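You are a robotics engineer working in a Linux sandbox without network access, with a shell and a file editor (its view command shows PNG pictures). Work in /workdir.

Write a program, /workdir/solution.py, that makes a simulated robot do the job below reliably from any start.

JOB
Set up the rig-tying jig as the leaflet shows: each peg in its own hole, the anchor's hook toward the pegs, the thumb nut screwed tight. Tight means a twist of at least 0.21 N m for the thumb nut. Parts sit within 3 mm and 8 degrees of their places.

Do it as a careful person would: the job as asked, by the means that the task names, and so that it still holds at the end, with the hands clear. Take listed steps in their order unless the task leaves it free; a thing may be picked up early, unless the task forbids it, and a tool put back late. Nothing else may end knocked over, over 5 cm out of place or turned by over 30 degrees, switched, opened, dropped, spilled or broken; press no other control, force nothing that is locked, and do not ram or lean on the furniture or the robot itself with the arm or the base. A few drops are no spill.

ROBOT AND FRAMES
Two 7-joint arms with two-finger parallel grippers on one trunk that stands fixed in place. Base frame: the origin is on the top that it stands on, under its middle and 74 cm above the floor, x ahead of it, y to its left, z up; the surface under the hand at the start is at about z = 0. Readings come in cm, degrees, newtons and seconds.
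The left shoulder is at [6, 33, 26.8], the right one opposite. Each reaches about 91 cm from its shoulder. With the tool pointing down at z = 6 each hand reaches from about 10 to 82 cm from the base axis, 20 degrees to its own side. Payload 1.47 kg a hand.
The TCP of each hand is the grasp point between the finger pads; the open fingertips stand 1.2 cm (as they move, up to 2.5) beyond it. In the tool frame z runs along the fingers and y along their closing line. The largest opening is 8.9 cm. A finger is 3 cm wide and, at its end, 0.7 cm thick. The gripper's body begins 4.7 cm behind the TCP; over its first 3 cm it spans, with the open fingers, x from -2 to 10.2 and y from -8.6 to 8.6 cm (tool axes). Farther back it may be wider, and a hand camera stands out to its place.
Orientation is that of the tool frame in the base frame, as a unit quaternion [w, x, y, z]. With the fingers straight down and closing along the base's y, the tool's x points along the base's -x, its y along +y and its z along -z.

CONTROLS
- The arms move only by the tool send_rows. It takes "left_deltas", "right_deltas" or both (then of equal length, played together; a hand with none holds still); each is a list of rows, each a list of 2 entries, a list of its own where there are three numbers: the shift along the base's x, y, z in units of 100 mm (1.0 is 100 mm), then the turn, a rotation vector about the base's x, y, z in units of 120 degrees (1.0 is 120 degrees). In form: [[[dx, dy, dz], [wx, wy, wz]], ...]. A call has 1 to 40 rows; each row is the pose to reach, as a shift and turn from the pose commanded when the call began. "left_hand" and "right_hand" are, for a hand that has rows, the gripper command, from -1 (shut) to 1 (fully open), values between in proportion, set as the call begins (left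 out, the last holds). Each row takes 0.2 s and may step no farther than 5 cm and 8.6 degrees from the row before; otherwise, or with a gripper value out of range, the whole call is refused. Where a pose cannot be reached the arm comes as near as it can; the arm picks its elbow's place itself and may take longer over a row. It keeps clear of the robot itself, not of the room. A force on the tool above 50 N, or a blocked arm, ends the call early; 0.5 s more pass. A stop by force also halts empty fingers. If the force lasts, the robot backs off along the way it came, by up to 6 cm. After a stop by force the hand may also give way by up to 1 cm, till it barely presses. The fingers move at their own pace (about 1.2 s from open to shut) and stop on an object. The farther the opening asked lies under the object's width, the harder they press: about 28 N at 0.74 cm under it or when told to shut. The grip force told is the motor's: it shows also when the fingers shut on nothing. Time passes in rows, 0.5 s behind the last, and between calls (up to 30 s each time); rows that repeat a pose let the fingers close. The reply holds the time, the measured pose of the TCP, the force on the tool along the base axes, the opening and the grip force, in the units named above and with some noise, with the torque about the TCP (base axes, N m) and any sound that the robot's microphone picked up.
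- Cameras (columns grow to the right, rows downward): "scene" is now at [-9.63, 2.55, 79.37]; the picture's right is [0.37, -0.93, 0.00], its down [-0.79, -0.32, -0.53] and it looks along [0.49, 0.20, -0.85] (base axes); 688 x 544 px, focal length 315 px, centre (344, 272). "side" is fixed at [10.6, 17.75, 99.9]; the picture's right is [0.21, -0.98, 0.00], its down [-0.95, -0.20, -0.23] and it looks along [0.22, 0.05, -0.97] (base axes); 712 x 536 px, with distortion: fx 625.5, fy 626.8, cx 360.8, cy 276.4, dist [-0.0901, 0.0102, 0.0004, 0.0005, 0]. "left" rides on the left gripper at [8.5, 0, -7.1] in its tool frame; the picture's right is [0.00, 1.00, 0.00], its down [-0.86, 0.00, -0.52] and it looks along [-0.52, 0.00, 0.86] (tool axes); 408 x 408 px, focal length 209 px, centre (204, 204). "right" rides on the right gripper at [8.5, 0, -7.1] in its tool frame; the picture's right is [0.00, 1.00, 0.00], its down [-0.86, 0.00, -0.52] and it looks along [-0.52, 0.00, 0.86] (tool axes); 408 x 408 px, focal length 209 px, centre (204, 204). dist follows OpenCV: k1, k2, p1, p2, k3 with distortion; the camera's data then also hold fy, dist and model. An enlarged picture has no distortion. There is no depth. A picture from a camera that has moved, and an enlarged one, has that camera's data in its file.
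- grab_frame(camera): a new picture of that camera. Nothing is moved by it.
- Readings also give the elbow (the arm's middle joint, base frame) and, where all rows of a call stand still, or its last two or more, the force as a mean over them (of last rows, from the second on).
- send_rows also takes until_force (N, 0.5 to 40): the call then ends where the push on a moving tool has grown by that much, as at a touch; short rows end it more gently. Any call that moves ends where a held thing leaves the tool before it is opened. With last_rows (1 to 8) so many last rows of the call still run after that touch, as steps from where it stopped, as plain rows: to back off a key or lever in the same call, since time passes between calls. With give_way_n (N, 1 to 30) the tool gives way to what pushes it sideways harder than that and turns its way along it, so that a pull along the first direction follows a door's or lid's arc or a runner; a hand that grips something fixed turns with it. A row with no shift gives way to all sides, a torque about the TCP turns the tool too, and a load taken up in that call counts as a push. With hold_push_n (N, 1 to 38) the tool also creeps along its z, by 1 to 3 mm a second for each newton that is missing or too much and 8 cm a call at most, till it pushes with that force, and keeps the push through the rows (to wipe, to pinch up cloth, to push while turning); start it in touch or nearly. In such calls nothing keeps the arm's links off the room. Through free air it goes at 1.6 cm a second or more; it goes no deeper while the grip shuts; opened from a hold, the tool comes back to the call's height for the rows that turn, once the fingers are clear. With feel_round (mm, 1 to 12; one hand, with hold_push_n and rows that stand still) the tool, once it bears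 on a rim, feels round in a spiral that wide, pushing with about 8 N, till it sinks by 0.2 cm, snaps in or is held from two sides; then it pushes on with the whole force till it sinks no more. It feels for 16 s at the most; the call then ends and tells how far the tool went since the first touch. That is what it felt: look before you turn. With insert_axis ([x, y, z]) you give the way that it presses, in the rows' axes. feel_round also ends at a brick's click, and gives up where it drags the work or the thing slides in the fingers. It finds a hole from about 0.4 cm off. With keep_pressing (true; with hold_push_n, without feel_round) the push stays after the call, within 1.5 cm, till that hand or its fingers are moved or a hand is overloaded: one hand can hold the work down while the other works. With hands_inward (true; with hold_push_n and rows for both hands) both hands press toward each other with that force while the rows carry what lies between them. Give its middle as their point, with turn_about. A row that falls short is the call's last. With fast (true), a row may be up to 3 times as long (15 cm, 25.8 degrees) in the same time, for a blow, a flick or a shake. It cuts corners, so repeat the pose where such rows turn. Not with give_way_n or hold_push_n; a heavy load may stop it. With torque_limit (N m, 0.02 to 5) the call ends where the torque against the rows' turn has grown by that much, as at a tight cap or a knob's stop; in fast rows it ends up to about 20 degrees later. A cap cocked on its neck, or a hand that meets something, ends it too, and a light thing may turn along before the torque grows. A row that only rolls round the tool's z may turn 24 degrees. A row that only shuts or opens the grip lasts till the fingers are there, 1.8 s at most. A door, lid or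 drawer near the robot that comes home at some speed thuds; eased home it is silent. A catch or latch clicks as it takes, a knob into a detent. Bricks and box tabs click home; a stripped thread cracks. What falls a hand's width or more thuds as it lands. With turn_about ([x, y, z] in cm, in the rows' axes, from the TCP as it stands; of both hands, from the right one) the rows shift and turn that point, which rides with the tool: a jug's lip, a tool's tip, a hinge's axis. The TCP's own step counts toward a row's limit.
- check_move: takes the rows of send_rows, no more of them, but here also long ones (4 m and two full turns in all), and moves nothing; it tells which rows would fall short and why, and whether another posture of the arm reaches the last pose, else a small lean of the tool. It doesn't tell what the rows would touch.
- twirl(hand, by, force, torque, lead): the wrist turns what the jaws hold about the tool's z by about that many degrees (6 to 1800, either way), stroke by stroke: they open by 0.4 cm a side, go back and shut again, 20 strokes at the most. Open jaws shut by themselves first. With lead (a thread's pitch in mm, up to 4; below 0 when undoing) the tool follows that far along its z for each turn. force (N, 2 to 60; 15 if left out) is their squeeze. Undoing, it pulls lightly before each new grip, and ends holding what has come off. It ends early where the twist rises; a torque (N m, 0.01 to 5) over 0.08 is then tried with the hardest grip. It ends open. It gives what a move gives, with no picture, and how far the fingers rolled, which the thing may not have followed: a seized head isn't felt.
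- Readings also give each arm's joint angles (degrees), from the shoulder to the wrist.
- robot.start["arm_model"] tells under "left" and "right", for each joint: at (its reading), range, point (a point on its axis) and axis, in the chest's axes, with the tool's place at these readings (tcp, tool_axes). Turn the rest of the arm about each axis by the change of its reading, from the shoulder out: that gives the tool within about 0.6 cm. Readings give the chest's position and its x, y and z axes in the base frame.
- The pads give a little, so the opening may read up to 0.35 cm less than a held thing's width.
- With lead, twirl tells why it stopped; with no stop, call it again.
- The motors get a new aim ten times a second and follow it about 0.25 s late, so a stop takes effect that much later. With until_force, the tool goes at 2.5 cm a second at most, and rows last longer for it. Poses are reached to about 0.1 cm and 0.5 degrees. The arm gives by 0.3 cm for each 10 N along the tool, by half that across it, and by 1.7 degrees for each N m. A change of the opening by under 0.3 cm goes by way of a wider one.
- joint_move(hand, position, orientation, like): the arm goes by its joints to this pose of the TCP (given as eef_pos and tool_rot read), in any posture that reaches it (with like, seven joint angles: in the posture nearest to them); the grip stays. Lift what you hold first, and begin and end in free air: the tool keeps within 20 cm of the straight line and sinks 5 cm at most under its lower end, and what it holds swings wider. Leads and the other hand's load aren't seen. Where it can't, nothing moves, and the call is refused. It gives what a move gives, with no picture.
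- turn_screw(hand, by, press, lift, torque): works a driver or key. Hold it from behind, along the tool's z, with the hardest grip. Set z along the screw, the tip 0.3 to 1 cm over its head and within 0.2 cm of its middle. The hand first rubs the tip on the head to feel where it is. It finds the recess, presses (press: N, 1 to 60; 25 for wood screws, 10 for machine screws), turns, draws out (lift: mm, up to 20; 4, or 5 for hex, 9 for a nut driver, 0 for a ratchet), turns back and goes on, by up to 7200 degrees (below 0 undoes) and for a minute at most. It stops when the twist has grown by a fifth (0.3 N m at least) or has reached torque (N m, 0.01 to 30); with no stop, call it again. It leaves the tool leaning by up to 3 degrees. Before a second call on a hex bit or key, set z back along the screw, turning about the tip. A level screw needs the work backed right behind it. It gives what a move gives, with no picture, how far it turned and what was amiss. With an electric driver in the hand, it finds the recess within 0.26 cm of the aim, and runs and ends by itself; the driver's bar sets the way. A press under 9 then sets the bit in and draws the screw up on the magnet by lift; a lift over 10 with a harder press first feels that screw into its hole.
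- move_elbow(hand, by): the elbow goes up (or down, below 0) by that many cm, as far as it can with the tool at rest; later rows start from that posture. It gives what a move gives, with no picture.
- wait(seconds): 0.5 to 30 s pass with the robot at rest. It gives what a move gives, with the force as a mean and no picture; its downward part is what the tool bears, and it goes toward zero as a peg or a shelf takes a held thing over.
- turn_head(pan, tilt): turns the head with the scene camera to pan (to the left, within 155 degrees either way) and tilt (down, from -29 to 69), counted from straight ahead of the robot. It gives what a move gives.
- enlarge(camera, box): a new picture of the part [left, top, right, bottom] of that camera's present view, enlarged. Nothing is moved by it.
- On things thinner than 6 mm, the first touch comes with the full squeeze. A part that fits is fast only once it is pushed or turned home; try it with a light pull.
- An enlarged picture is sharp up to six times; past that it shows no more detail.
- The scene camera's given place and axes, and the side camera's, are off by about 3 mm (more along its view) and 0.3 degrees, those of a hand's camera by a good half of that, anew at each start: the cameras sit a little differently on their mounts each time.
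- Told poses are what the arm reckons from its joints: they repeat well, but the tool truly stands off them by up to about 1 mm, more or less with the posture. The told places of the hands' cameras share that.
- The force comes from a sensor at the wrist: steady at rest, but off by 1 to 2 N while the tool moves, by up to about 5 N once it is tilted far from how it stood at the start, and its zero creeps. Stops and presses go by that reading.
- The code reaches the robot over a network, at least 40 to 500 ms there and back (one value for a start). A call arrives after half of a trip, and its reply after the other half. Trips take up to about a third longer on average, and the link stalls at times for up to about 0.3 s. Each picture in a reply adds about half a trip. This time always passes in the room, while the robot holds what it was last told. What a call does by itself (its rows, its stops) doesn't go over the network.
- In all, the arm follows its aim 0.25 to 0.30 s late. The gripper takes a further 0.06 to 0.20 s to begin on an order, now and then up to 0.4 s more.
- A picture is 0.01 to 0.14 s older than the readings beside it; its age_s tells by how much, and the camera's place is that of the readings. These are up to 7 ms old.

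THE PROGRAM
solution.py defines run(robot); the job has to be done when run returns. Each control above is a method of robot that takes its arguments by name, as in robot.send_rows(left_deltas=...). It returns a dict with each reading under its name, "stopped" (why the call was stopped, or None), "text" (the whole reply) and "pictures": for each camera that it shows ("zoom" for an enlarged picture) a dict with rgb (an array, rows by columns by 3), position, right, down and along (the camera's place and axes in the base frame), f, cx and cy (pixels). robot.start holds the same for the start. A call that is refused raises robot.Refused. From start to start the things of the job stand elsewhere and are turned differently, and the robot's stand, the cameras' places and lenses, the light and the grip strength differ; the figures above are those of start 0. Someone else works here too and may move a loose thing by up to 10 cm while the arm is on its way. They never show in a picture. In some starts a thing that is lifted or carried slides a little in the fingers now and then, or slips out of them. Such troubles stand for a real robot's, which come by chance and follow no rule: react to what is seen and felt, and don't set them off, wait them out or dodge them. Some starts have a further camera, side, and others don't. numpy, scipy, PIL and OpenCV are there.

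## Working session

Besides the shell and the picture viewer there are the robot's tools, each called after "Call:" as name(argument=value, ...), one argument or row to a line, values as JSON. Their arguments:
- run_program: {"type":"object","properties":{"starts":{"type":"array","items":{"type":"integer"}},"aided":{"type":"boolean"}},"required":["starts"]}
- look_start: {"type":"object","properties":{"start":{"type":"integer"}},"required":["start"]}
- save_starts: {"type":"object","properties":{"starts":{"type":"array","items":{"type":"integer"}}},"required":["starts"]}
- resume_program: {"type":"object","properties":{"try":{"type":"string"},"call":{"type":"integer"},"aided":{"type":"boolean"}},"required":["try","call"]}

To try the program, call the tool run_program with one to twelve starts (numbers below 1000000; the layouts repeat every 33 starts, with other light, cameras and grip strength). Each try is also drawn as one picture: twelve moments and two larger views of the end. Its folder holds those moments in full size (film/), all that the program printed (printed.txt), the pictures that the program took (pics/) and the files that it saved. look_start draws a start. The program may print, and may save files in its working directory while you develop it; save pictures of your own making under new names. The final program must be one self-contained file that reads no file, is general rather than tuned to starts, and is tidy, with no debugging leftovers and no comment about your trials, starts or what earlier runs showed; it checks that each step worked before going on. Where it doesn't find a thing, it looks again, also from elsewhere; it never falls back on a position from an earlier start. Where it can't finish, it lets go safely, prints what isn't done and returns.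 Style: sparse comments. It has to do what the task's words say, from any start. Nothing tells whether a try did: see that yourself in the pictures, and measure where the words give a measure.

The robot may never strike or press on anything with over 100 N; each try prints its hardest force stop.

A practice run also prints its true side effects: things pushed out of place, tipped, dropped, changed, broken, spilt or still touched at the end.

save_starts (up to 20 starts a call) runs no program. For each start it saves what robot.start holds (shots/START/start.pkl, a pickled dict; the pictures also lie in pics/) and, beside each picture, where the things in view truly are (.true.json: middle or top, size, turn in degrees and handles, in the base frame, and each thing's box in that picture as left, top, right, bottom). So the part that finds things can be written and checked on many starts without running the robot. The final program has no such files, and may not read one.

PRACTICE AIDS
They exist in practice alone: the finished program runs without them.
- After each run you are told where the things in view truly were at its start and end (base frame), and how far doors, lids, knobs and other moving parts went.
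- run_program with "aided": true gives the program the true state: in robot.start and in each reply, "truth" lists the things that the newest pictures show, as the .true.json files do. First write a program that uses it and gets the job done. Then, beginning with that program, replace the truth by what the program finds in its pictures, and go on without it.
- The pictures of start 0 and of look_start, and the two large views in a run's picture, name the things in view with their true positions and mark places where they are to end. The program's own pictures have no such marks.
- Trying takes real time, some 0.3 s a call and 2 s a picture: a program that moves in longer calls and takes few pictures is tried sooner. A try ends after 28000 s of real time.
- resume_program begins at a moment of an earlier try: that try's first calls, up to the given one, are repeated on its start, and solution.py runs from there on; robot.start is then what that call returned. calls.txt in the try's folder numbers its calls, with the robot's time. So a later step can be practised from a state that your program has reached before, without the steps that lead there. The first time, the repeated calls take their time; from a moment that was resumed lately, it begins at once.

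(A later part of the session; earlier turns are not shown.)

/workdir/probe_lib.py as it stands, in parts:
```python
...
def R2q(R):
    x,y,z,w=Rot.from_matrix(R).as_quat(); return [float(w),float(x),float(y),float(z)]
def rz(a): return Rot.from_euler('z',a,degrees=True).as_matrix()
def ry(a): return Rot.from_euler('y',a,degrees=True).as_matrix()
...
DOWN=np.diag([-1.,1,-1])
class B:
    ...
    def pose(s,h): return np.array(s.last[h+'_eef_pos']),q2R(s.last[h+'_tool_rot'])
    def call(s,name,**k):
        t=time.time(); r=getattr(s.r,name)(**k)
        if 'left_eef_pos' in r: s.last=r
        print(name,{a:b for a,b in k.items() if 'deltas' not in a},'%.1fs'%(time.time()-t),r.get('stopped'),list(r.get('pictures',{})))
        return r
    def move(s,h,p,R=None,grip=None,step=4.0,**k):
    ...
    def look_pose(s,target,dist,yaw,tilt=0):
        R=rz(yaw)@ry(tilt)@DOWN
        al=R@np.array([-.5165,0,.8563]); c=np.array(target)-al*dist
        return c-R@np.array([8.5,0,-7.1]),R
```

```bash
cd /workdir; cut -c1-900 runs/003_start8/printed.txt | head -90; ls runs/003_start8/pics; cat runs/003_start8/calls.txt
cat > tile.py <<'E'
import cv2, numpy as np, sys, os
out=sys.argv[1]; n=int(sys.argv[2]); sz=int(sys.argv[3])
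ims=[]
for f in sys.argv[4:]:
    im=cv2.imread(f); h,w=im.shape[:2]; s=sz/max(h,w)
    im=cv2.resize(im,(int(w*s),int(h*s)),interpolation=cv2.INTER_AREA if s<1 else cv2.INTER_CUBIC)
    c=np.zeros((sz,sz,3),np.uint8); c[:im.shape[0],:im.shape[1]]=im
    cv2.putText(c,os.path.basename(f)[:-4],(4,16),0,.5,(255,0,255),1); ims.append(c)
while len(ims)%n: ims.append(ims[0]*0)
cv2.imwrite(out,np.vstack([np.hstack(ims[i:i+n]) for i in range(0,len(ims),n)]))
E
python3 tile.py v/a.png 4 408 $(ls runs/003_start8/pics/*.png | grep -v 000_ | tail -12)
```

```text
send_rows {} 1.1s None []
    [-0.01 -0.01 -0.01] [67.2, -25.7, -27.1, 135.2, -12.4, 68.3, -133.1]
t: 1.2
left_eef_pos: [38.85, 25.14, 30.56]
left_tool_rot: [0.0, 0.0, 1.0, 0.0]
left_ft_force: [0.1, -0.2, 0.3]
left_wrist_torque: [0.03, 0.03, 0.01]
left_grip_width: 8.9
left_finger_force: 0.0
left_joint angles: [68.0, -39.3, -40.1, 129.0, -24.3, 83.6, -142.2]
left_elbow: [3.38, 48.6, 52.0]
right_eef_pos: [34.99, -12.01, 24.99]
right_tool_rot: [0.001, -0.001, 1.0, 0.0]
right_ft_force: [0.3, 0.0, -0.3]
right_wrist_torque: [0.01, 0.05, 0.0]
right_grip_width: 8.9
right_finger_force: 0.0
right_joint angles: [67.2, -25.7, -27.1, 135.2, -12.4, 68.3, -133.1]
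right_elbow: [4.91, -41.72, 55.2]
right joints allow a turn about the tool's z of: [330.0, -90.0]
chest position: [-0.02, 0.0, 26.8]
chest axes: [[1.0, 0.0, 0.0], [0.0, 1.0, 0.0], [0.0, 0.0, 1.0]]
head pan, tilt: [0.7, 62.8]
dict_keys(['stopped', 'text', 't', 'left_eef_pos', 'left_tool_rot', 'left_ft_force', 'left_wrist_torque', 'left_grip_width', 'left_finger_force', 'left_joint angles', 'left_elbow', 'right_eef_pos', 'right_tool_rot', 'right_ft_force', 'right_wrist_torque', 'right_grip_width', 'right_finger_force', 'right_joint angles', 'right_elbow', "right joints allow a turn about the tool's z of", 'chest position', 'chest axes', 'head pan, tilt', 'truth', 'pictures'])
send_rows {} 1.1s None []
    [0.03 0.01 0.  ] [59.3, -51.2, -40.2, 143.7, -30.6, 81.1, -143.4]
grab_frame {'camera': 'scene'} 1.4s None ['scene']
taken
enlarge {'camera': 'scene', 'box': [280, 100, 430, 230]} 1.3s None ['zoom']
4.18 times; it has an f, cx and cy of its own
dict_keys(['stopped', 'text', '4.18 times; it has an f, cx and cy of its own', 'truth', 'pictures'])
check_move {} 0.6s None []
{'stopped': None, 'text': "left hand would fall short: row 1 (row 1: the arm would meet the robot's body; short by 11.5 cm and 0.0 degrees; no clear posture reaches the last pose from here)", 'left hand would fall short': "row 1 (row 1: the arm would meet the robot's body; short by 11.5 cm and 0.0 degrees; no clear posture reaches the last pose from here)", 'truth': [{'name': 'red peg', 'centre': [15.6, 21.1, 2.3], 'size': [1.4, 1.4, 4.5], 'yaw': 58.0, 'tilt': 0, 'foot_top_z': [0.0, 4.5]}, {'name': 'blue peg', 'centre': [32.3, 36.7, 3.5], 'size': [1.4, 1.4, 4.5], 'yaw': -36.0, 'tilt': 0, 'foot_top_z': [1.2, 5.7]}, {'name': 'yellow peg', 'centre': [47.4, 18.5, 3.5], 'size': [1.4, 1.4, 4.5], 'yaw': -38.0, 'tilt':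 0, 'foot_top_z': [1.2, 5.7]}, {'name': 'blue peg', 'centre': [47.4, 24.8, 3.5], 'size': [1.4, 1.4, 4.5], 'yaw': -145.0, 'tilt': 0, 'foot_top_z': [1.2, 5.7]}, {'name': 'red peg', '
check_move {} 0.8s None []
{'stopped': None, 'text': 'right hand would fall short: row 1 (row 1: the arm would meet the other arm; short by 19.0 cm and 0.0 degrees; no clear posture reaches the last pose from here)', 'right hand would fall short': 'row 1 (row 1: the arm would meet the other arm; short by 19.0 cm and 0.0 degrees; no clear posture reaches the last pose from here)', 'truth': [{'name': 'red peg', 'centre': [15.6, 21.1, 2.3], 'size': [1.4, 1.4, 4.5], 'yaw': 58.0, 'tilt': 0, 'foot_top_z': [0.0, 4.5]}, {'name': 'blue peg', 'centre': [32.3, 36.7, 3.5], 'size': [1.4, 1.4, 4.5], 'yaw': -36.0, 'tilt': 0, 'foot_top_z': [1.2, 5.7]}, {'name': 'yellow peg', 'centre': [47.4, 18.5, 3.5], 'size': [1.4, 1.4, 4.5], 'yaw': -38.0, 'tilt': 0, 'foot_top_z': [1.2, 5.7]}, {'name': 'blue peg', 'centre': [47.4, 24.8, 3.5], 'size': [1.4, 1.4, 4.5], 'yaw': -145.0, 'tilt': 0, 'foot_top_z': [1.2, 5.7]}, {'name': 'red peg', 'cent
send_rows {'right_hand': 1} 0.8s None []
    [-0.01 -0.01 -0.02] [67.2, -25.7, -27.2, 135.2, -12.3, 68.4, -133.2]
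8.9 0.1
grab_frame {'camera': 'right'} 1.0s None ['right']
send_rows {'right_hand': 0.5} 1.2s None []
    [-0.01 -0.02 -0.03] [67.2, -25.7, -27.2, 135.2, -12.3, 68.4, -133.2]
6.69 0.0
grab_frame {'camera': 'right'} 0.9s None ['right']
send_rows {'right_hand': 0} 1.1s None []
    [-0.01 -0.01 -0.03] [67.2, -25.7, -27.2, 135.2, -12.3, 68.4, -133.2]
4.48 0.1
grab_frame {'camera': 'right'} 0.8s None ['right']
send_rows {'right_hand': -0.5} 1.2s None []
    [-0.01 -0.01 -0.03] [67.2, -25.7, -27.2, 135.2, -12.3, 68.4, -133.2]
2.21 0.1
grab_frame {'camera': 'right'} 1.3s None ['right']
send_rows {'right_hand': -0.8} 1.1s None []
    [-0.01 -0.02 -0.03] [67.2, -25.7, -27.2, 135.2, -12.3, 68.4, -133.2]
0.8 0.0
grab_frame {'camera': 'right'} 0.8s None ['right']
send_rows {'right_hand': -1} 1.0s None []
    [-0.01 -0.01 -0.03] [67.2, -25.7, -27.2, 135.2, -12.3, 68.4, -133.2]
0.0 23.1
grab_frame {'camera': 'right'} 0.9s None ['right']
send_rows {'right_hand': 1} 1.6s None []
    [-0.01 -0.01 -0.03] [67.2, -25.6, -27.2, 135.2, -12.3, 68.3, -133.2]
send_rows {} 1.3s None []
    [-0.06  0.04  0.01] [53.0, -26.6, -29.4, 161.6, -36.0, 33.1, -126.2]
enlarge {'camera': 'right', 'box': [170, 170, 238, 238]} 1.4s None ['zoom']
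send_rows {} 1.6s None []
    [ 0.02  0.03 -0.02] [96.1, -96.9, -38.7, 181.4, -53.9, 96.9, -84.8]
enlarge {'camera': 'right', 'box': [170, 170, 238, 238]} 0.7s None ['zoom']
send_rows {} 1.1s None []
    [-3.28  5.18  0.17] [91.7, -115.7, -45.5, 181.0, -61.3, 114.9, -94.2]
enlarge {'camera': 'right', 'box': [170, 170, 238, 238]} 0.7s None ['zoom']
send_rows {} 2.1s None []
    [-3.29  5.2   0.15] [153.0, -70.1, -78.3, 133.3, -81.4, 89.5, -71.7]
enlarge {'camera': 'right', 'box': [170, 170, 238, 238]} 1.4s None ['zoom']
send_rows {} 1.7s None []
    [ 0.   -0.09  0.03] [27.3, -73.7, -61.3, 172.9, -65.1, 63.4, -157.4]
enlarge {'camera': 'left', 'box': [170, 170, 238, 238]} 0.8s None ['zoom']
000_left.json
000_left.png
000_right.json
000_right.png
000_scene.json
000_scene.png
000_side.json
000_side.png
003_scene.json
003_scene.png
004_zoom.json
004_zoom.png
008_right.json
008_right.png
010_right.json
010_right.png
012_right.json
012_right.png
015_right.json
015_right.png
017_right.json
017_right.png
019_right.json
019_right.png
023_zoom.json
023_zoom.png
025_zoom.json
025_zoom.png
027_zoom.json
027_zoom.png
030_zoom.json
030_zoom.png
032_zoom.json
032_zoom.png
1 1.2 s send_rows
2 2.5 s send_rows
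3 2.5 s grab_frame
4 2.7 s enlarge
5 2.8 s check_move
6 2.9 s check_move
7 3.8 s send_rows
8 3.9 s grab_frame
9 5.1 s send_rows
10 5.2 s grab_frame
11 6.5 s send_rows
12 6.6 s grab_frame
13 8.1 s send_rows
14 8.2 s grab_frame
15 9.4 s send_rows
16 9.5 s grab_frame
17 10.6 s send_rows
18 10.7 s grab_frame
19 12.8 s send_rows
20 14.2 s send_rows
21 14.3 s enlarge
22 16.0 s send_rows
23 16.1 s enlarge
24 17.2 s send_rows
25 17.3 s enlarge
26 19.5 s send_rows
27 19.6 s enlarge
28 21.3 s send_rows
29 21.4 s enlarge
```

View /workdir/v/a.png

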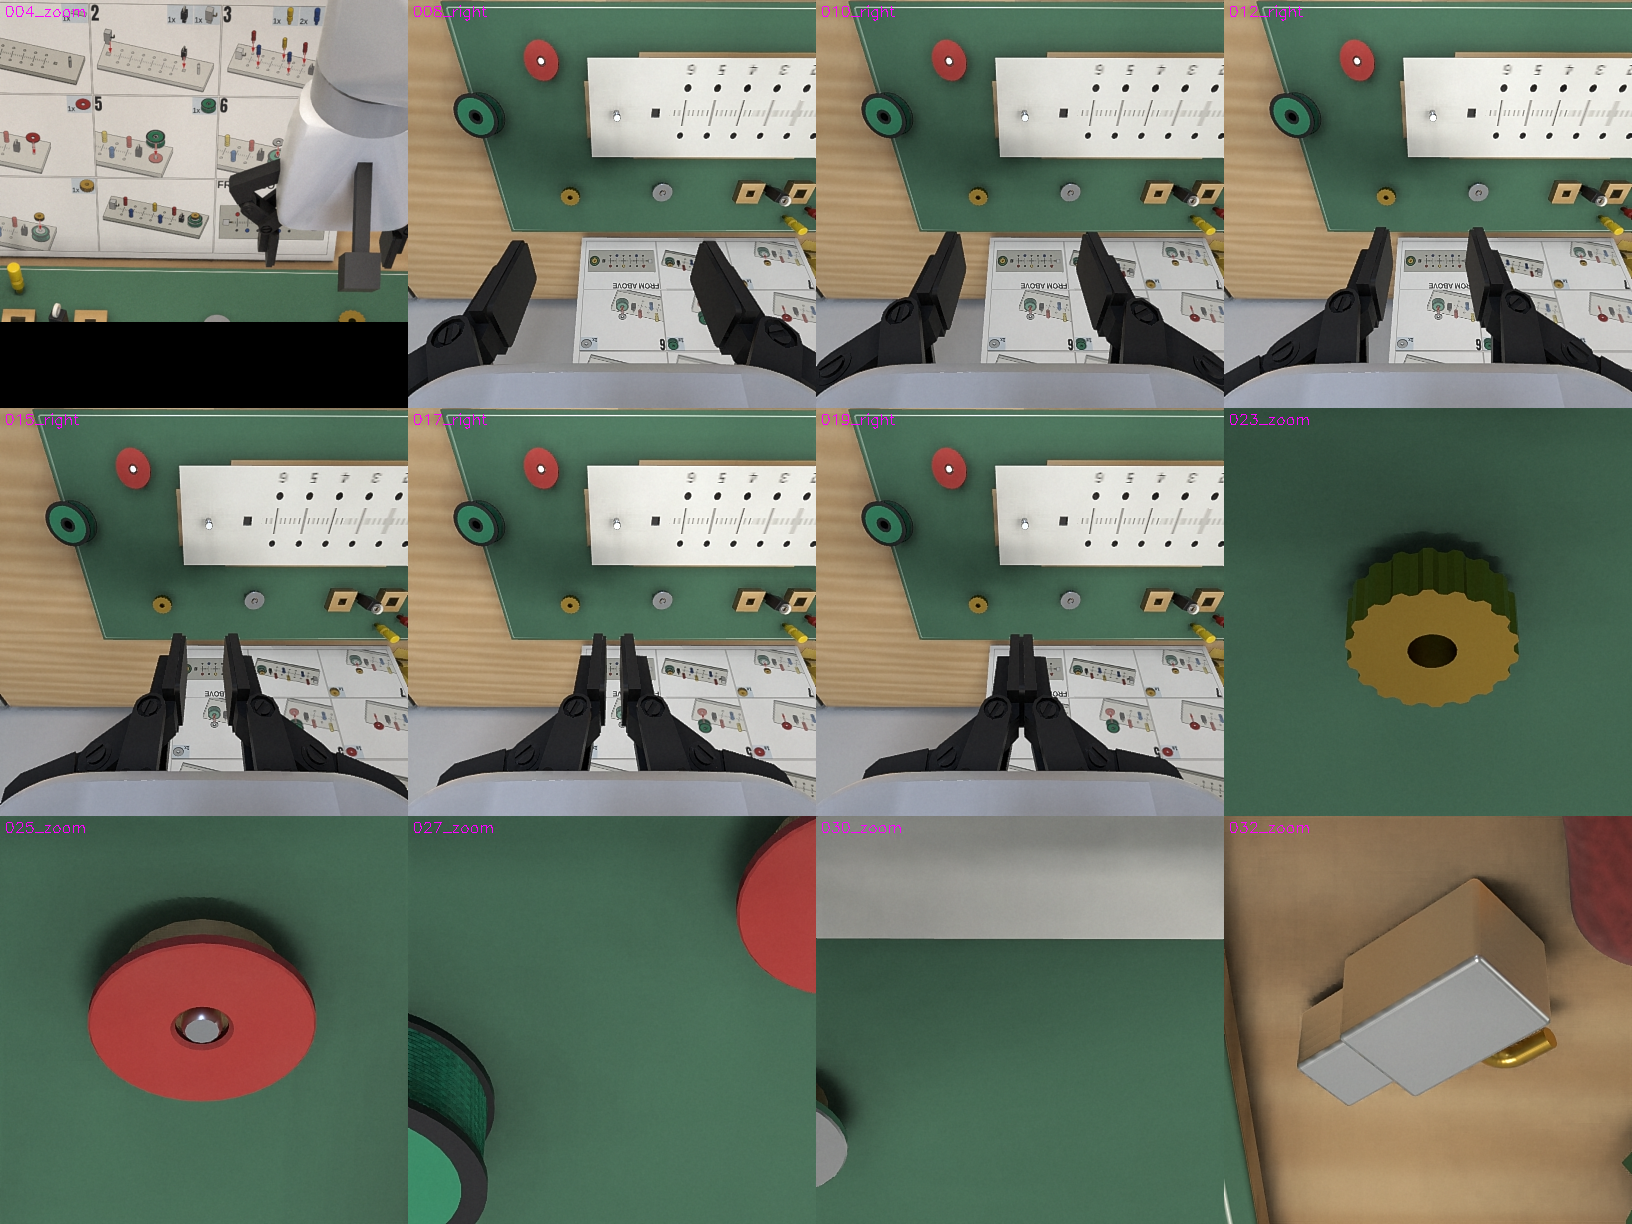

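```bash
cd /workdir; cat > k0.py <<'E'
import pickle, numpy as np
from scipy.spatial.transform import Rotation as Rot
np.set_printoptions(precision=3,suppress=True,linewidth=150)
for s in (0,5,8):
  d=pickle.load(open(f'shots/{s}/start.pkl','rb'))
  for h in('left','right'):
    m=d['arm_model'][h]; P=np.array(m['point']);A=np.array(m['axis']);at=np.array(m['at'])
    q0=np.array([0,0,0,90,0,90,0.])
    T=np.eye(4); Ps=[];As=[]
    for i in range(7):
        Ps.append(T[:3,:3]@P[i]+T[:3,3]);As.append(T[:3,:3]@A[i])
        R=Rot.from_rotvec(A[i]/np.linalg.norm(A[i])*np.radians(q0[i]-at[i])).as_matrix()
        M=np.eye(4);M[:3,:3]=R;M[:3,3]=P[i]-R@P[i];T=T@M
    print(s,h);print(np.c_[np.array(Ps),np.array(As)]);print(T[:3,:3]@m['tcp']+T[:3,3]);print((T[:3,:3]@np.array(m['tool_axes']).T).T)
E
python3 k0.py; python3 -c "
import cv2,scipy,numpy,PIL;print(cv2.__version__,scipy.__version__,numpy.__version__,PIL.__version__)"; which gcc cc
```

```text
0 left
[[ 6.    33.     0.     0.     0.    -1.   ]
 [ 6.    33.     0.     0.     1.     0.   ]
 [ 5.998 32.996 29.302 -0.    -0.    -1.   ]
 [11.249 33.005 29.303  0.     1.     0.   ]
 [45.505 32.996 37.051 -1.     0.    -0.   ]
 [45.505 32.996 37.051  0.     1.    -0.   ]
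 [53.099 32.99  27.354  0.     0.     1.   ]]
[53.099 32.983 12.374]
[[ 1. -0. -0.]
 [-0. -1.  0.]
 [-0. -0. -1.]]
0 right
[[  6.    -33.      0.      0.      0.      1.   ]
 [  6.    -33.      0.     -0.      1.      0.   ]
 [  6.004 -33.     29.305   0.      0.      1.   ]
 [ 11.249 -32.997  29.307  -0.      1.     -0.   ]
 [ 45.504 -32.991  37.05    1.      0.     -0.   ]
 [ 45.504 -32.991  37.05   -0.      1.      0.   ]
 [ 53.101 -33.     27.348  -0.     -0.     -1.   ]]
[ 53.104 -33.007  12.368]
[[ 1.  0. -0.]
 [ 0. -1.  0.]
 [-0. -0. -1.]]
5 left
[[ 6.    33.     0.     0.     0.    -1.   ]
 [ 6.    33.     0.    -0.     1.     0.   ]
 [ 6.005 32.995 29.303  0.     0.    -1.   ]
 [11.258 33.006 29.306 -0.     1.     0.   ]
 [45.507 32.999 37.05  -1.    -0.     0.   ]
 [45.507 32.999 37.05  -0.     1.     0.   ]
 [53.109 33.012 27.353  0.    -0.     1.   ]]
[53.117 33.012 12.373]
[[ 1.  0. -0.]
 [ 0. -1. -0.]
 [-0.  0. -1.]]
5 right
[[  6.    -33.      0.      0.      0.      1.   ]
 [  6.    -33.      0.      0.      1.      0.   ]
 [  6.003 -32.996  29.305   0.     -0.      1.   ]
 [ 11.251 -33.001  29.302   0.      1.     -0.   ]
 [ 45.503 -33.005  37.062   1.     -0.      0.   ]
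 [ 45.503 -33.005  37.062   0.      1.     -0.   ]
 [ 53.099 -33.004  27.355  -0.     -0.     -1.   ]]
[ 53.102 -33.007  12.375]
[[ 1.  0. -0.]
 [ 0. -1.  0.]
 [-0. -0. -1.]]
8 left
[[ 6.    33.     0.     0.     0.    -1.   ]
 [ 6.    33.     0.    -0.     1.     0.   ]
 [ 6.004 33.002 29.305  0.    -0.    -1.   ]
 [11.25  33.003 29.297 -0.     1.     0.   ]
 [45.5   33.004 37.051 -1.    -0.    -0.   ]
 [45.5   33.004 37.051 -0.     1.    -0.   ]
 [53.095 33.002 27.358 -0.     0.     1.   ]]
[53.098 33.003 12.378]
[[ 1.  0.  0.]
 [ 0. -1.  0.]
 [ 0. -0. -1.]]
8 right
[[  6.    -33.      0.      0.      0.      1.   ]
 [  6.    -33.      0.     -0.      1.      0.   ]
 [  6.001 -32.998  29.307   0.      0.      1.   ]
 [ 11.255 -33.003  29.307   0.      1.      0.   ]
 [ 45.502 -33.001  37.044   1.     -0.     -0.   ]
 [ 45.502 -33.001  37.044   0.      1.     -0.   ]
 [ 53.111 -32.999  27.35   -0.     -0.     -1.   ]]
[ 53.108 -32.992  12.37 ]
[[ 1.  0. -0.]
 [ 0. -1.  0.]
 [-0. -0. -1.]]
4.12.0 1.16.1 2.3.5 12.3.0which: no gcc in (/usr/local/sbin:/usr/local/bin:/usr/sbin:/usr/bin:/sbin:/bin)
which: no cc in (/usr/local/sbin:/usr/local/bin:/usr/sbin:/usr/bin:/sbin:/bin)
```

```bash
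cd /workdir; cat >> probe_lib.py <<'E'
def jm(b,h,p,R,like=None):
    k=dict(hand=h,position=[float(v) for v in p],orientation=R2q(R))
    if like is not None: k['like']=[float(v) for v in like]
    try:
        r=b.call('joint_move',**k)
    except b.r.Refused as e:
        print('refused',e); return None
    b.cmd[h]=b.pose(h); print('   ',np.round(b.pose(h)[0]-p,2), r[h+'_joint angles'], r['t'])
    return r
def zoom_at(b,h,pt,half=34):
    p,R=b.pose(h); c=p+R@np.array([8.5,0,-7.1]); d=R.T@(np.array(pt)-c)
    al=d@np.array([-.5165,0,.8563]); u=204+209.1*d[1]/al; v=204+209.1*(d@np.array([-.8563,0,-.5165]))/al
    u=int(np.clip(u,half,408-half)); v=int(np.clip(v,half,408-half))
    return b.call('enlarge',camera=h,box=[u-half,v-half,u+half,v+half])
E
cat probe_lib.py > solution.py; cat >> solution.py <<'E'
def run(robot):
    b=B(robot)
    jm(b,'left',[6,75,25],rz(90)@DOWN)
    jm(b,'right',[6,-75,25],rz(-90)@DOWN)
    b.call('grab_frame',camera='scene')
    b.call('enlarge',camera='scene',box=[280,110,430,240])
    b.call('enlarge',camera='scene',box=[340,160,450,240])
    for pan,tilt in((0,30),(60,35),(-60,35),(90,60),(130,35),(-130,35)):
        b.call('turn_head',pan=pan,tilt=tilt)
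        b.call('grab_frame',camera='scene')
    b.call('turn_head',pan=0,tilt=62)
    # right hand looks at the left arm and the pole
    jm(b,'right',[40,0,30],rz(150)@ry(-50)@DOWN)
    b.call('grab_frame',camera='right')
    jm(b,'right',[40,0,30],rz(180)@ry(-50)@DOWN)
    b.call('grab_frame',camera='right')
    jm(b,'right',[45,-35,25],rz(70)@ry(-50)@DOWN)
    b.call('grab_frame',camera='right')
    b.call('grab_frame',camera='scene')
E
```

```text
(no output)
```

Call:
run_program(
  starts=[11],
)

```text
start 11: the program ran to its end; ended at 34 s after 25 calls; force stops 0; side effects: none; picture: runs/004_start11/film.png
truly, at the start (base frame, cm): red peg middle [49.3, 21.2, 3.5], turned -150.0 degrees; blue peg middle [46.7, 26.8, 3.5], turned 110.0 degrees; yellow peg middle [17.2, 25.9, 2.3], turned -134.0 degrees; blue peg middle [43.2, 33.0, 3.5], turned 130.0 degrees; red peg middle [15.9, 1.8, 2.3], turned -8.0 degrees; hook anchor middle [16.3, -3.7, 2.2], turned 72.0 degrees; line guide middle [48.7, 4.6, 3.8], turned 6.0 degrees; felt pad middle [24.7, -20.5, 2.3], turned -90.0 degrees; leader spool middle [31.5, -28.5, 2.3], turned 55.0 degrees; brake disc middle [42.2, -4.0, 2.2], turned -90.0 degrees; thumb nut middle [30.5, -18.9, 2.0], turned -48.0 degrees; green peg middle [29.7, 32.0, 3.6], turned -90.0 degrees; jig kit board middle [35.2, 3.0, 1.3], turned -90.0 degrees; jig leaflet middle [62.7, 3.0, 13.3], turned -90.0 degrees; jig base middle [30.2, 3.0, 4.2], turned -90.0 degrees; yellow reel cloth middle [62.4, 33.5, 1.4], its own corners [[54.8, 42.9, 0.1], [53.9, 26.5, 0.1], [68.3, 25.3, 0.1], [69.6, 43.9, 0.1]], 37% lying open
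truly, at the end (base frame, cm): red peg middle [49.3, 21.2, 3.5], turned -150.0 degrees; blue peg middle [46.7, 26.8, 3.5], turned 110.0 degrees; yellow peg middle [17.2, 25.9, 2.3], turned -134.0 degrees; blue peg middle [43.2, 33.0, 3.5], turned 130.0 degrees; red peg middle [15.9, 1.8, 2.3], turned -8.0 degrees; hook anchor middle [16.3, -3.7, 2.2], turned 72.0 degrees; line guide middle [48.7, 4.6, 3.8], turned 6.0 degrees; felt pad middle [24.7, -20.5, 2.3], turned -90.0 degrees; leader spool middle [31.5, -28.5, 2.3], turned 55.0 degrees; brake disc middle [42.2, -4.0, 2.2], turned -90.0 degrees; thumb nut middle [30.5, -18.9, 2.0], turned -48.0 degrees; red boot sock middle [17.7, 54.4, 0.5], its own corners (two of the hem, then the upper outer ends) [[35.7, 50.1, 0.8], [18.3, 62.8, 0.3], [-1.6, 52.8, 0.3], [2.0, 46.5, 1.2]], the middle of its top edge [20.5, 53.3, 0.6], 100% lying open; red boot sock middle [17.7, 48.1, 0.3], its own corners (two of the hem, then the upper outer ends) [[35.8, 43.8, 0.6], [18.3, 56.5, 0.1], [-1.8, 46.6, 0.2], [2.0, 40.0, 0.6]], the middle of its top edge [20.5, 47.0, 0.2], 100% lying open; jig leaflet middle [62.7, 3.0, 13.3], turned -90.0 degrees
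joint_move {'hand': 'left', 'position': [6.0, 75.0, 25.0], 'orientation': [0.0, -0.7071067811865475, 0.7071067811865477, 0.0]} 1.7s None []
    [-0.14  0.05 -0.04] [17.3, -80.7, -59.6, 117.6, -66.4, 111.6, -128.1] 2.4
joint_move {'hand': 'right', 'position': [6.0, -75.0, 25.0], 'orientation': [0.0, 0.7071067811865475, 0.7071067811865477, 0.0]} 2.3s None []
    [0.06 0.   0.05] [22.1, -87.2, -56.0, 116.6, -70.5, 118.8, -125.5] 5.4
grab_frame {'camera': 'scene'} 1.6s None ['scene']
enlarge {'camera': 'scene', 'box': [280, 110, 430, 240]} 1.1s None ['zoom']
enlarge {'camera': 'scene', 'box': [340, 160, 450, 240]} 1.0s None ['zoom']
turn_head {'pan': 0, 'tilt': 30} 1.3s None []
grab_frame {'camera': 'scene'} 1.6s None ['scene']
turn_head {'pan': 60, 'tilt': 35} 1.0s None []
grab_frame {'camera': 'scene'} 1.7s None ['scene']
turn_head {'pan': -60, 'tilt': 35} 1.4s None []
grab_frame {'camera': 'scene'} 1.3s None ['scene']
turn_head {'pan': 90, 'tilt': 60} 2.0s None []
grab_frame {'camera': 'scene'} 1.5s None ['scene']
turn_head {'pan': 130, 'tilt': 35} 1.0s None []
grab_frame {'camera': 'scene'} 1.4s None ['scene']
turn_head {'pan': -130, 'tilt': 35} 2.6s None []
grab_frame {'camera': 'scene'} 1.4s None ['scene']
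turn_head {'pan': 0, 'tilt': 62} 1.4s None []
joint_move {'hand': 'right', 'position': [40.0, 0.0, 30.0], 'orientation': [-0.10938165494661499, 0.875426098065593, -0.23456971600980442, -0.4082178936767348]} 3.3s None []
    [0.04 0.06 0.03] [56.2, 22.8, -40.8, 88.9, 49.6, 111.0, 44.9] 29.3
grab_frame {'camera': 'right'} 1.3s None ['right']
joint_move {'hand': 'right', 'position': [40.0, 0.0, 30.0], 'orientation': [-2.5877905075098294e-17, 0.9063077870366499, -5.549534652183772e-17, -0.42261826174069944]} 1.2s None []
    [-0.03 -0.    0.07] [39.5, 37.5, -16.3, 59.9, 34.4, 128.1, 32.7] 31.0
grab_frame {'camera': 'right'} 0.9s None ['right']
joint_move {'hand': 'right', 'position': [45.0, -35.0, 25.0], 'orientation': [0.34618861305875415, -0.5198367907256845, 0.7424038765061041, 0.24240387650610404]} 2.0s None []
    [-0.04 -0.07  0.01] [-26.2, -13.1, -2.7, 136.9, 51.1, 74.7, 58.4] 33.7
grab_frame {'camera': 'right'} 0.8s None ['right']
grab_frame {'camera': 'scene'} 1.1s None ['scene']
```

```bash
cd /workdir; python3 tile.py v/a.png 4 500 $(ls runs/004_start11/pics/*.png | grep -v 000_ | grep -v zoom); ls runs/004_start11/pics/*zoom.png;  python3 tile.py v/b.png 2 900 $(ls runs/004_start11/pics/*zoom.png)
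```

```text
runs/004_start11/pics/005_zoom.png
runs/004_start11/pics/006_zoom.png
```

View /workdir/v/a.png

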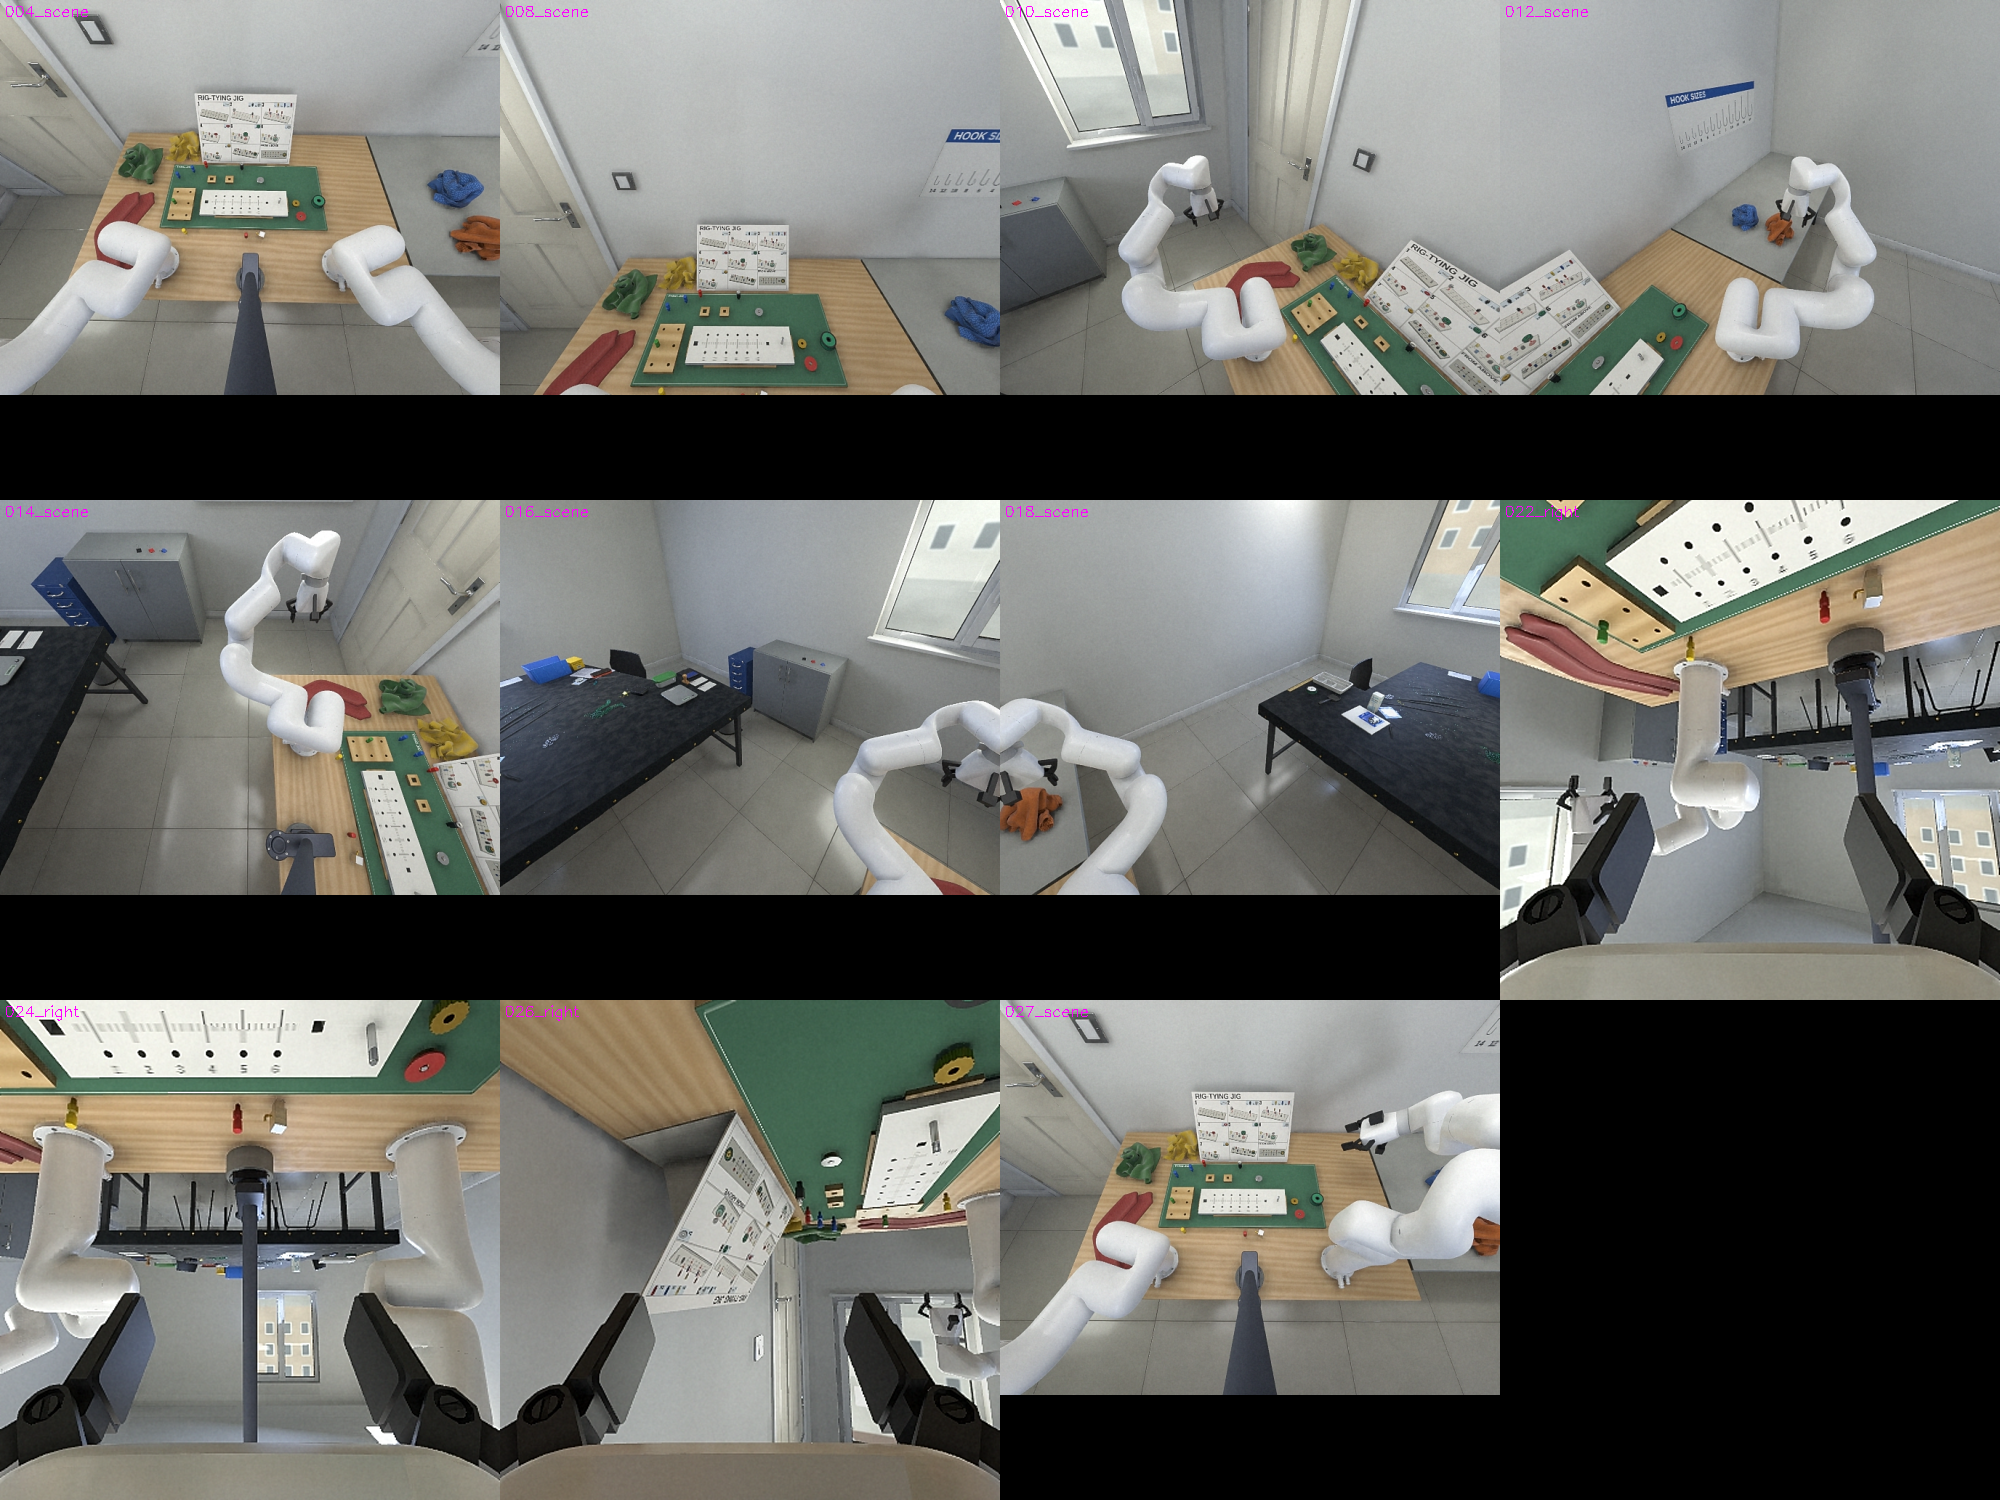

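View /workdir/v/b.png

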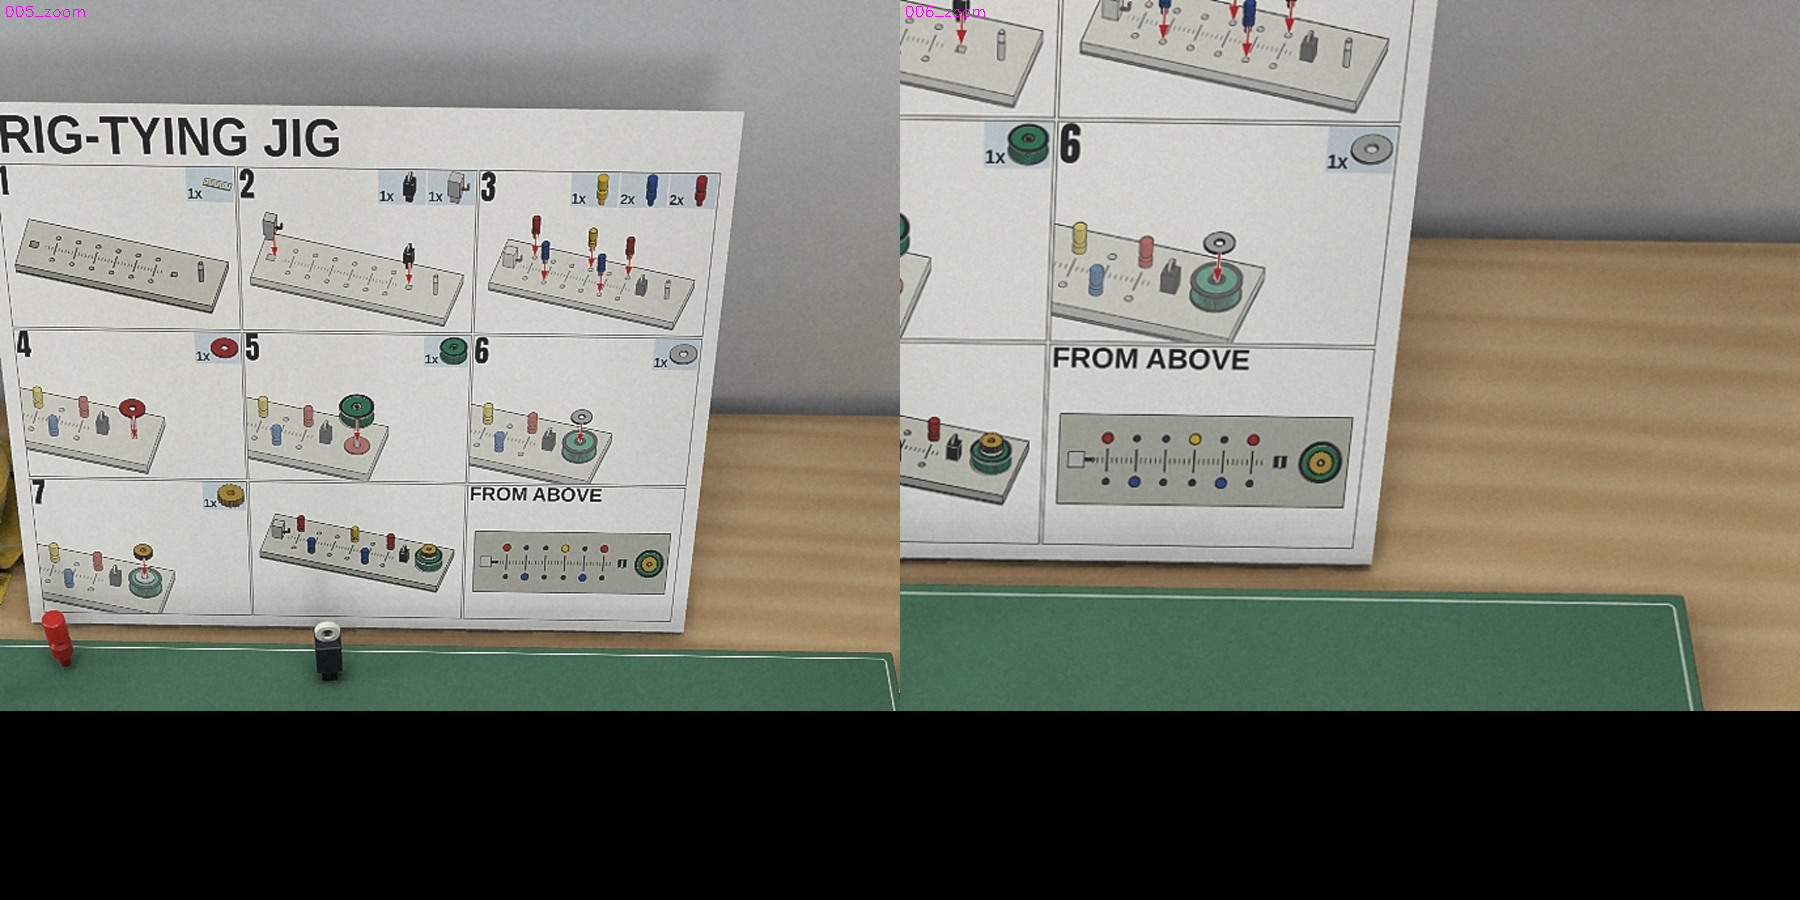

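```bash
cd /workdir; cat probe_lib.py > solution.py; cat >> solution.py <<'E'
def view(b,h,pt,dist,yaw,tilt,half=34):
    p,R=b.look_pose(pt,dist,yaw,tilt)
    if jm(b,h,p,R) is not None: zoom_at(b,h,pt,half)
def run(robot):
    b=B(robot)
    jm(b,'left',[6,75,25],rz(90)@DOWN)
    # anchor, peg
    A=[16.3,-3.7,2.2]
    view(b,'right',A,24,162,-35); view(b,'right',A,24,162,31); view(b,'right',A,24,120,-25)
    view(b,'right',[15.9,1.8,2.3],24,170,-38)
    G=[48.7,4.6,3.8]
    view(b,'right',G,24,6,-38); view(b,'right',G,24,96,-38); view(b,'right',G,22,96,31)
    view(b,'right',[30.2,-11.5,4.8],24,90,-38); view(b,'right',[30.2,-11.5,4.8],24,0,-30)
    view(b,'right',[31.5,-28.5,2.3],24,180,-38); view(b,'right',[31.5,-28.5,2.3],24,180,31)
    view(b,'right',[30.5,-18.9,2.0],20,200,-30); view(b,'right',[30.5,-18.9,2.0],20,180,31)
    view(b,'right',[24.7,-20.5,2.3],24,150,-42);
    view(b,'right',[42.2,-4.0,2.2],24,90,-42); view(b,'right',[42.2,-4.0,2.2],20,90,31)
    p,R=b.look_pose([30.2,3,2.4],30,0,31); jm(b,'right',p,R); b.call('grab_frame',camera='right')
    zoom_at(b,'right',[30.2,13,2.4],68); zoom_at(b,'right',[30.2,3,2.4],68); zoom_at(b,'right',[30.2,-7,2.4],68)
    view(b,'right',[30.2,18,2.4],18,30,-10)
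    view(b,'right',[30.2,-4,2.4],18,30,-10)
    # gripper seen from the other hand
    p,R=b.look_pose([35,12,28],32,90,-59); jm(b,'right',p,R)
    for yaw in (0,90):
        jm(b,'left',[35,12,22],rz(yaw)@DOWN)
        for g in (1,-0.5):
            b.move('left',[35,12,22],grip=g); b.call('grab_frame',camera='right'); zoom_at(b,'right',[35,12,26],60)
E
```

```text
(no output)
```

Call:
run_program(
  starts=[11],
  aided=true,
)

```text
start 11: the program ran to its end; ended at 82 s after 57 calls; force stops 0; side effects: none; picture: runs/005_start11/film.png
truly, at the start (base frame, cm): red peg middle [49.3, 21.2, 3.5], turned -150.0 degrees; blue peg middle [46.7, 26.8, 3.5], turned 110.0 degrees; yellow peg middle [17.2, 25.9, 2.3], turned -134.0 degrees; blue peg middle [43.2, 33.0, 3.5], turned 130.0 degrees; red peg middle [15.9, 1.8, 2.3], turned -8.0 degrees; hook anchor middle [16.3, -3.7, 2.2], turned 72.0 degrees; line guide middle [48.7, 4.6, 3.8], turned 6.0 degrees; felt pad middle [24.7, -20.5, 2.3], turned -90.0 degrees; leader spool middle [31.5, -28.5, 2.3], turned 55.0 degrees; brake disc middle [42.2, -4.0, 2.2], turned -90.0 degrees; thumb nut middle [30.5, -18.9, 2.0], turned -48.0 degrees; green peg middle [29.7, 32.0, 3.6], turned -90.0 degrees; jig kit board middle [35.2, 3.0, 1.3], turned -90.0 degrees; jig leaflet middle [62.7, 3.0, 13.3], turned -90.0 degrees; jig base middle [30.2, 3.0, 4.2], turned -90.0 degrees; yellow reel cloth middle [62.4, 33.5, 1.4], its own corners [[54.8, 42.9, 0.1], [53.9, 26.5, 0.1], [68.3, 25.3, 0.1], [69.6, 43.9, 0.1]], 37% lying open
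truly, at the end (base frame, cm): red peg middle [49.3, 21.2, 3.5], turned -150.0 degrees; blue peg middle [46.7, 26.8, 3.5], turned 110.0 degrees; yellow peg middle [17.2, 25.9, 2.3], turned -134.0 degrees; blue peg middle [43.2, 33.0, 3.5], turned 130.0 degrees; red peg middle [15.9, 1.8, 2.3], turned -8.0 degrees; hook anchor middle [16.3, -3.7, 2.2], turned 72.0 degrees; line guide middle [48.7, 4.6, 3.8], turned 6.0 degrees; felt pad middle [24.7, -20.5, 2.3], turned -90.0 degrees; leader spool middle [31.5, -28.5, 2.3], turned 55.0 degrees; brake disc middle [42.2, -4.0, 2.2], turned -90.0 degrees; thumb nut middle [30.5, -18.9, 2.0], turned -48.0 degrees; jig base middle [30.2, 3.0, 4.2], turned -90.0 degrees; jig kit board middle [35.2, 3.0, 1.3], turned -90.0 degrees; green peg middle [29.7, 32.0, 3.6], turned -90.0 degrees; jig leaflet middle [62.7, 3.0, 13.3], turned -90.0 degrees; yellow reel cloth middle [62.4, 33.5, 1.4], its own corners [[54.8, 42.9, 0.1], [53.9, 26.5, 0.1], [68.3, 25.3, 0.1], [69.6, 43.9, 0.1]], 37% lying open
6, 135, 272, 271]} 0.5s None ['zoom']
enlarge {'camera': 'right', 'box': [66, 135, 202, 271]} 0.7s None ['zoom']
joint_move {'hand': 'right', 'position': [28.270063652611675, 16.885750730316506, 10.448703176291149], 'orientation': [0.08418598282936916, -0.2578341604962995, 0.9622501868990582, 0.022557566113149827]} 1.6s None []
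    [-0.    0.03 -0.01] [45.9, 20.3, 22.8, 116.3, -22.1, 39.1, -126.5] 62.9
enlarge {'camera': 'right', 'box': [169, 170, 237, 238]} 0.7s None ['zoom']
joint_move {'hand': 'right', 'position': [28.270063652611675, -5.114249269683494, 10.448703176291149], 'orientation': [0.08418598282936916, -0.2578341604962995, 0.9622501868990582, 0.022557566113149827]} 1.4s None []
    [-0.01  0.   -0.02] [77.8, -16.2, -27.3, 157.5, -22.6, 29.5, -140.0] 65.1
enlarge {'camera': 'right', 'box': [170, 170, 238, 238]} 1.0s None ['zoom']
joint_move {'hand': 'right', 'position': [34.99999999999999, -9.536593337311913, 31.574757891557397], 'orientation': [0.3481960385651831, -0.6154344146434398, 0.61543441464344, 0.348196038565183]} 2.2s None []
    [0.04 0.02 0.01] [35.2, -3.3, -34.3, 131.9, -116.1, -69.2, -124.0] 68.1
joint_move {'hand': 'left', 'position': [35.0, 12.0, 22.0], 'orientation': [0.0, 0.0, 1.0, 0.0]} 2.8s None []
    [-0.03 -0.02  0.13] [50.5, -21.7, -13.2, 139.0, -5.5, 62.4, -139.3] 71.0
send_rows {'left_hand': 1} 0.6s None []
    [ 0.07  0.01 -0.11] [50.5, -21.4, -13.4, 139.1, -5.5, 62.1, -139.4]
grab_frame {'camera': 'right'} 1.1s None ['right']
enlarge {'camera': 'right', 'box': [144, 131, 264, 251]} 0.9s None ['zoom']
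send_rows {'left_hand': -0.5} 1.7s None []
    [ 0.06  0.01 -0.13] [50.4, -21.4, -13.3, 139.2, -5.5, 62.0, -139.4]
grab_frame {'camera': 'right'} 1.3s None ['right']
enlarge {'camera': 'right', 'box': [144, 131, 264, 251]} 0.6s None ['zoom']
joint_move {'hand': 'left', 'position': [35.0, 12.0, 22.0], 'orientation': [0.0, -0.7071067811865475, 0.7071067811865477, 0.0]} 1.7s None []
    [-0.03 -0.02 -0.02] [-6.0, -27.0, 37.6, 138.6, 17.9, 64.6, -69.4] 77.6
send_rows {'left_hand': 1} 1.7s None []
    [ 0.02 -0.01 -0.01] [-6.0, -26.8, 37.5, 138.6, 17.8, 64.5, -69.4]
grab_frame {'camera': 'right'} 0.9s None ['right']
enlarge {'camera': 'right', 'box': [144, 131, 264, 251]} 0.6s None ['zoom']
send_rows {'left_hand': -0.5} 1.4s None []
    [ 0.02 -0.01 -0.02] [-6.0, -26.8, 37.5, 138.6, 17.8, 64.5, -69.4]
grab_frame {'camera': 'right'} 1.3s None ['right']
enlarge {'camera': 'right', 'box': [144, 131, 264, 251]} 0.6s None ['zoom']
```

```bash
cd /workdir; grep -c refused runs/005_start11/printed.txt; F=$(ls runs/005_start11/pics/*.png | grep -v 000_); python3 tile.py v/a.png 4 450 $(echo "$F" | head -16); python3 tile.py v/b.png 4 450 $(echo "$F" | tail -n +17)
```

```text
0
```

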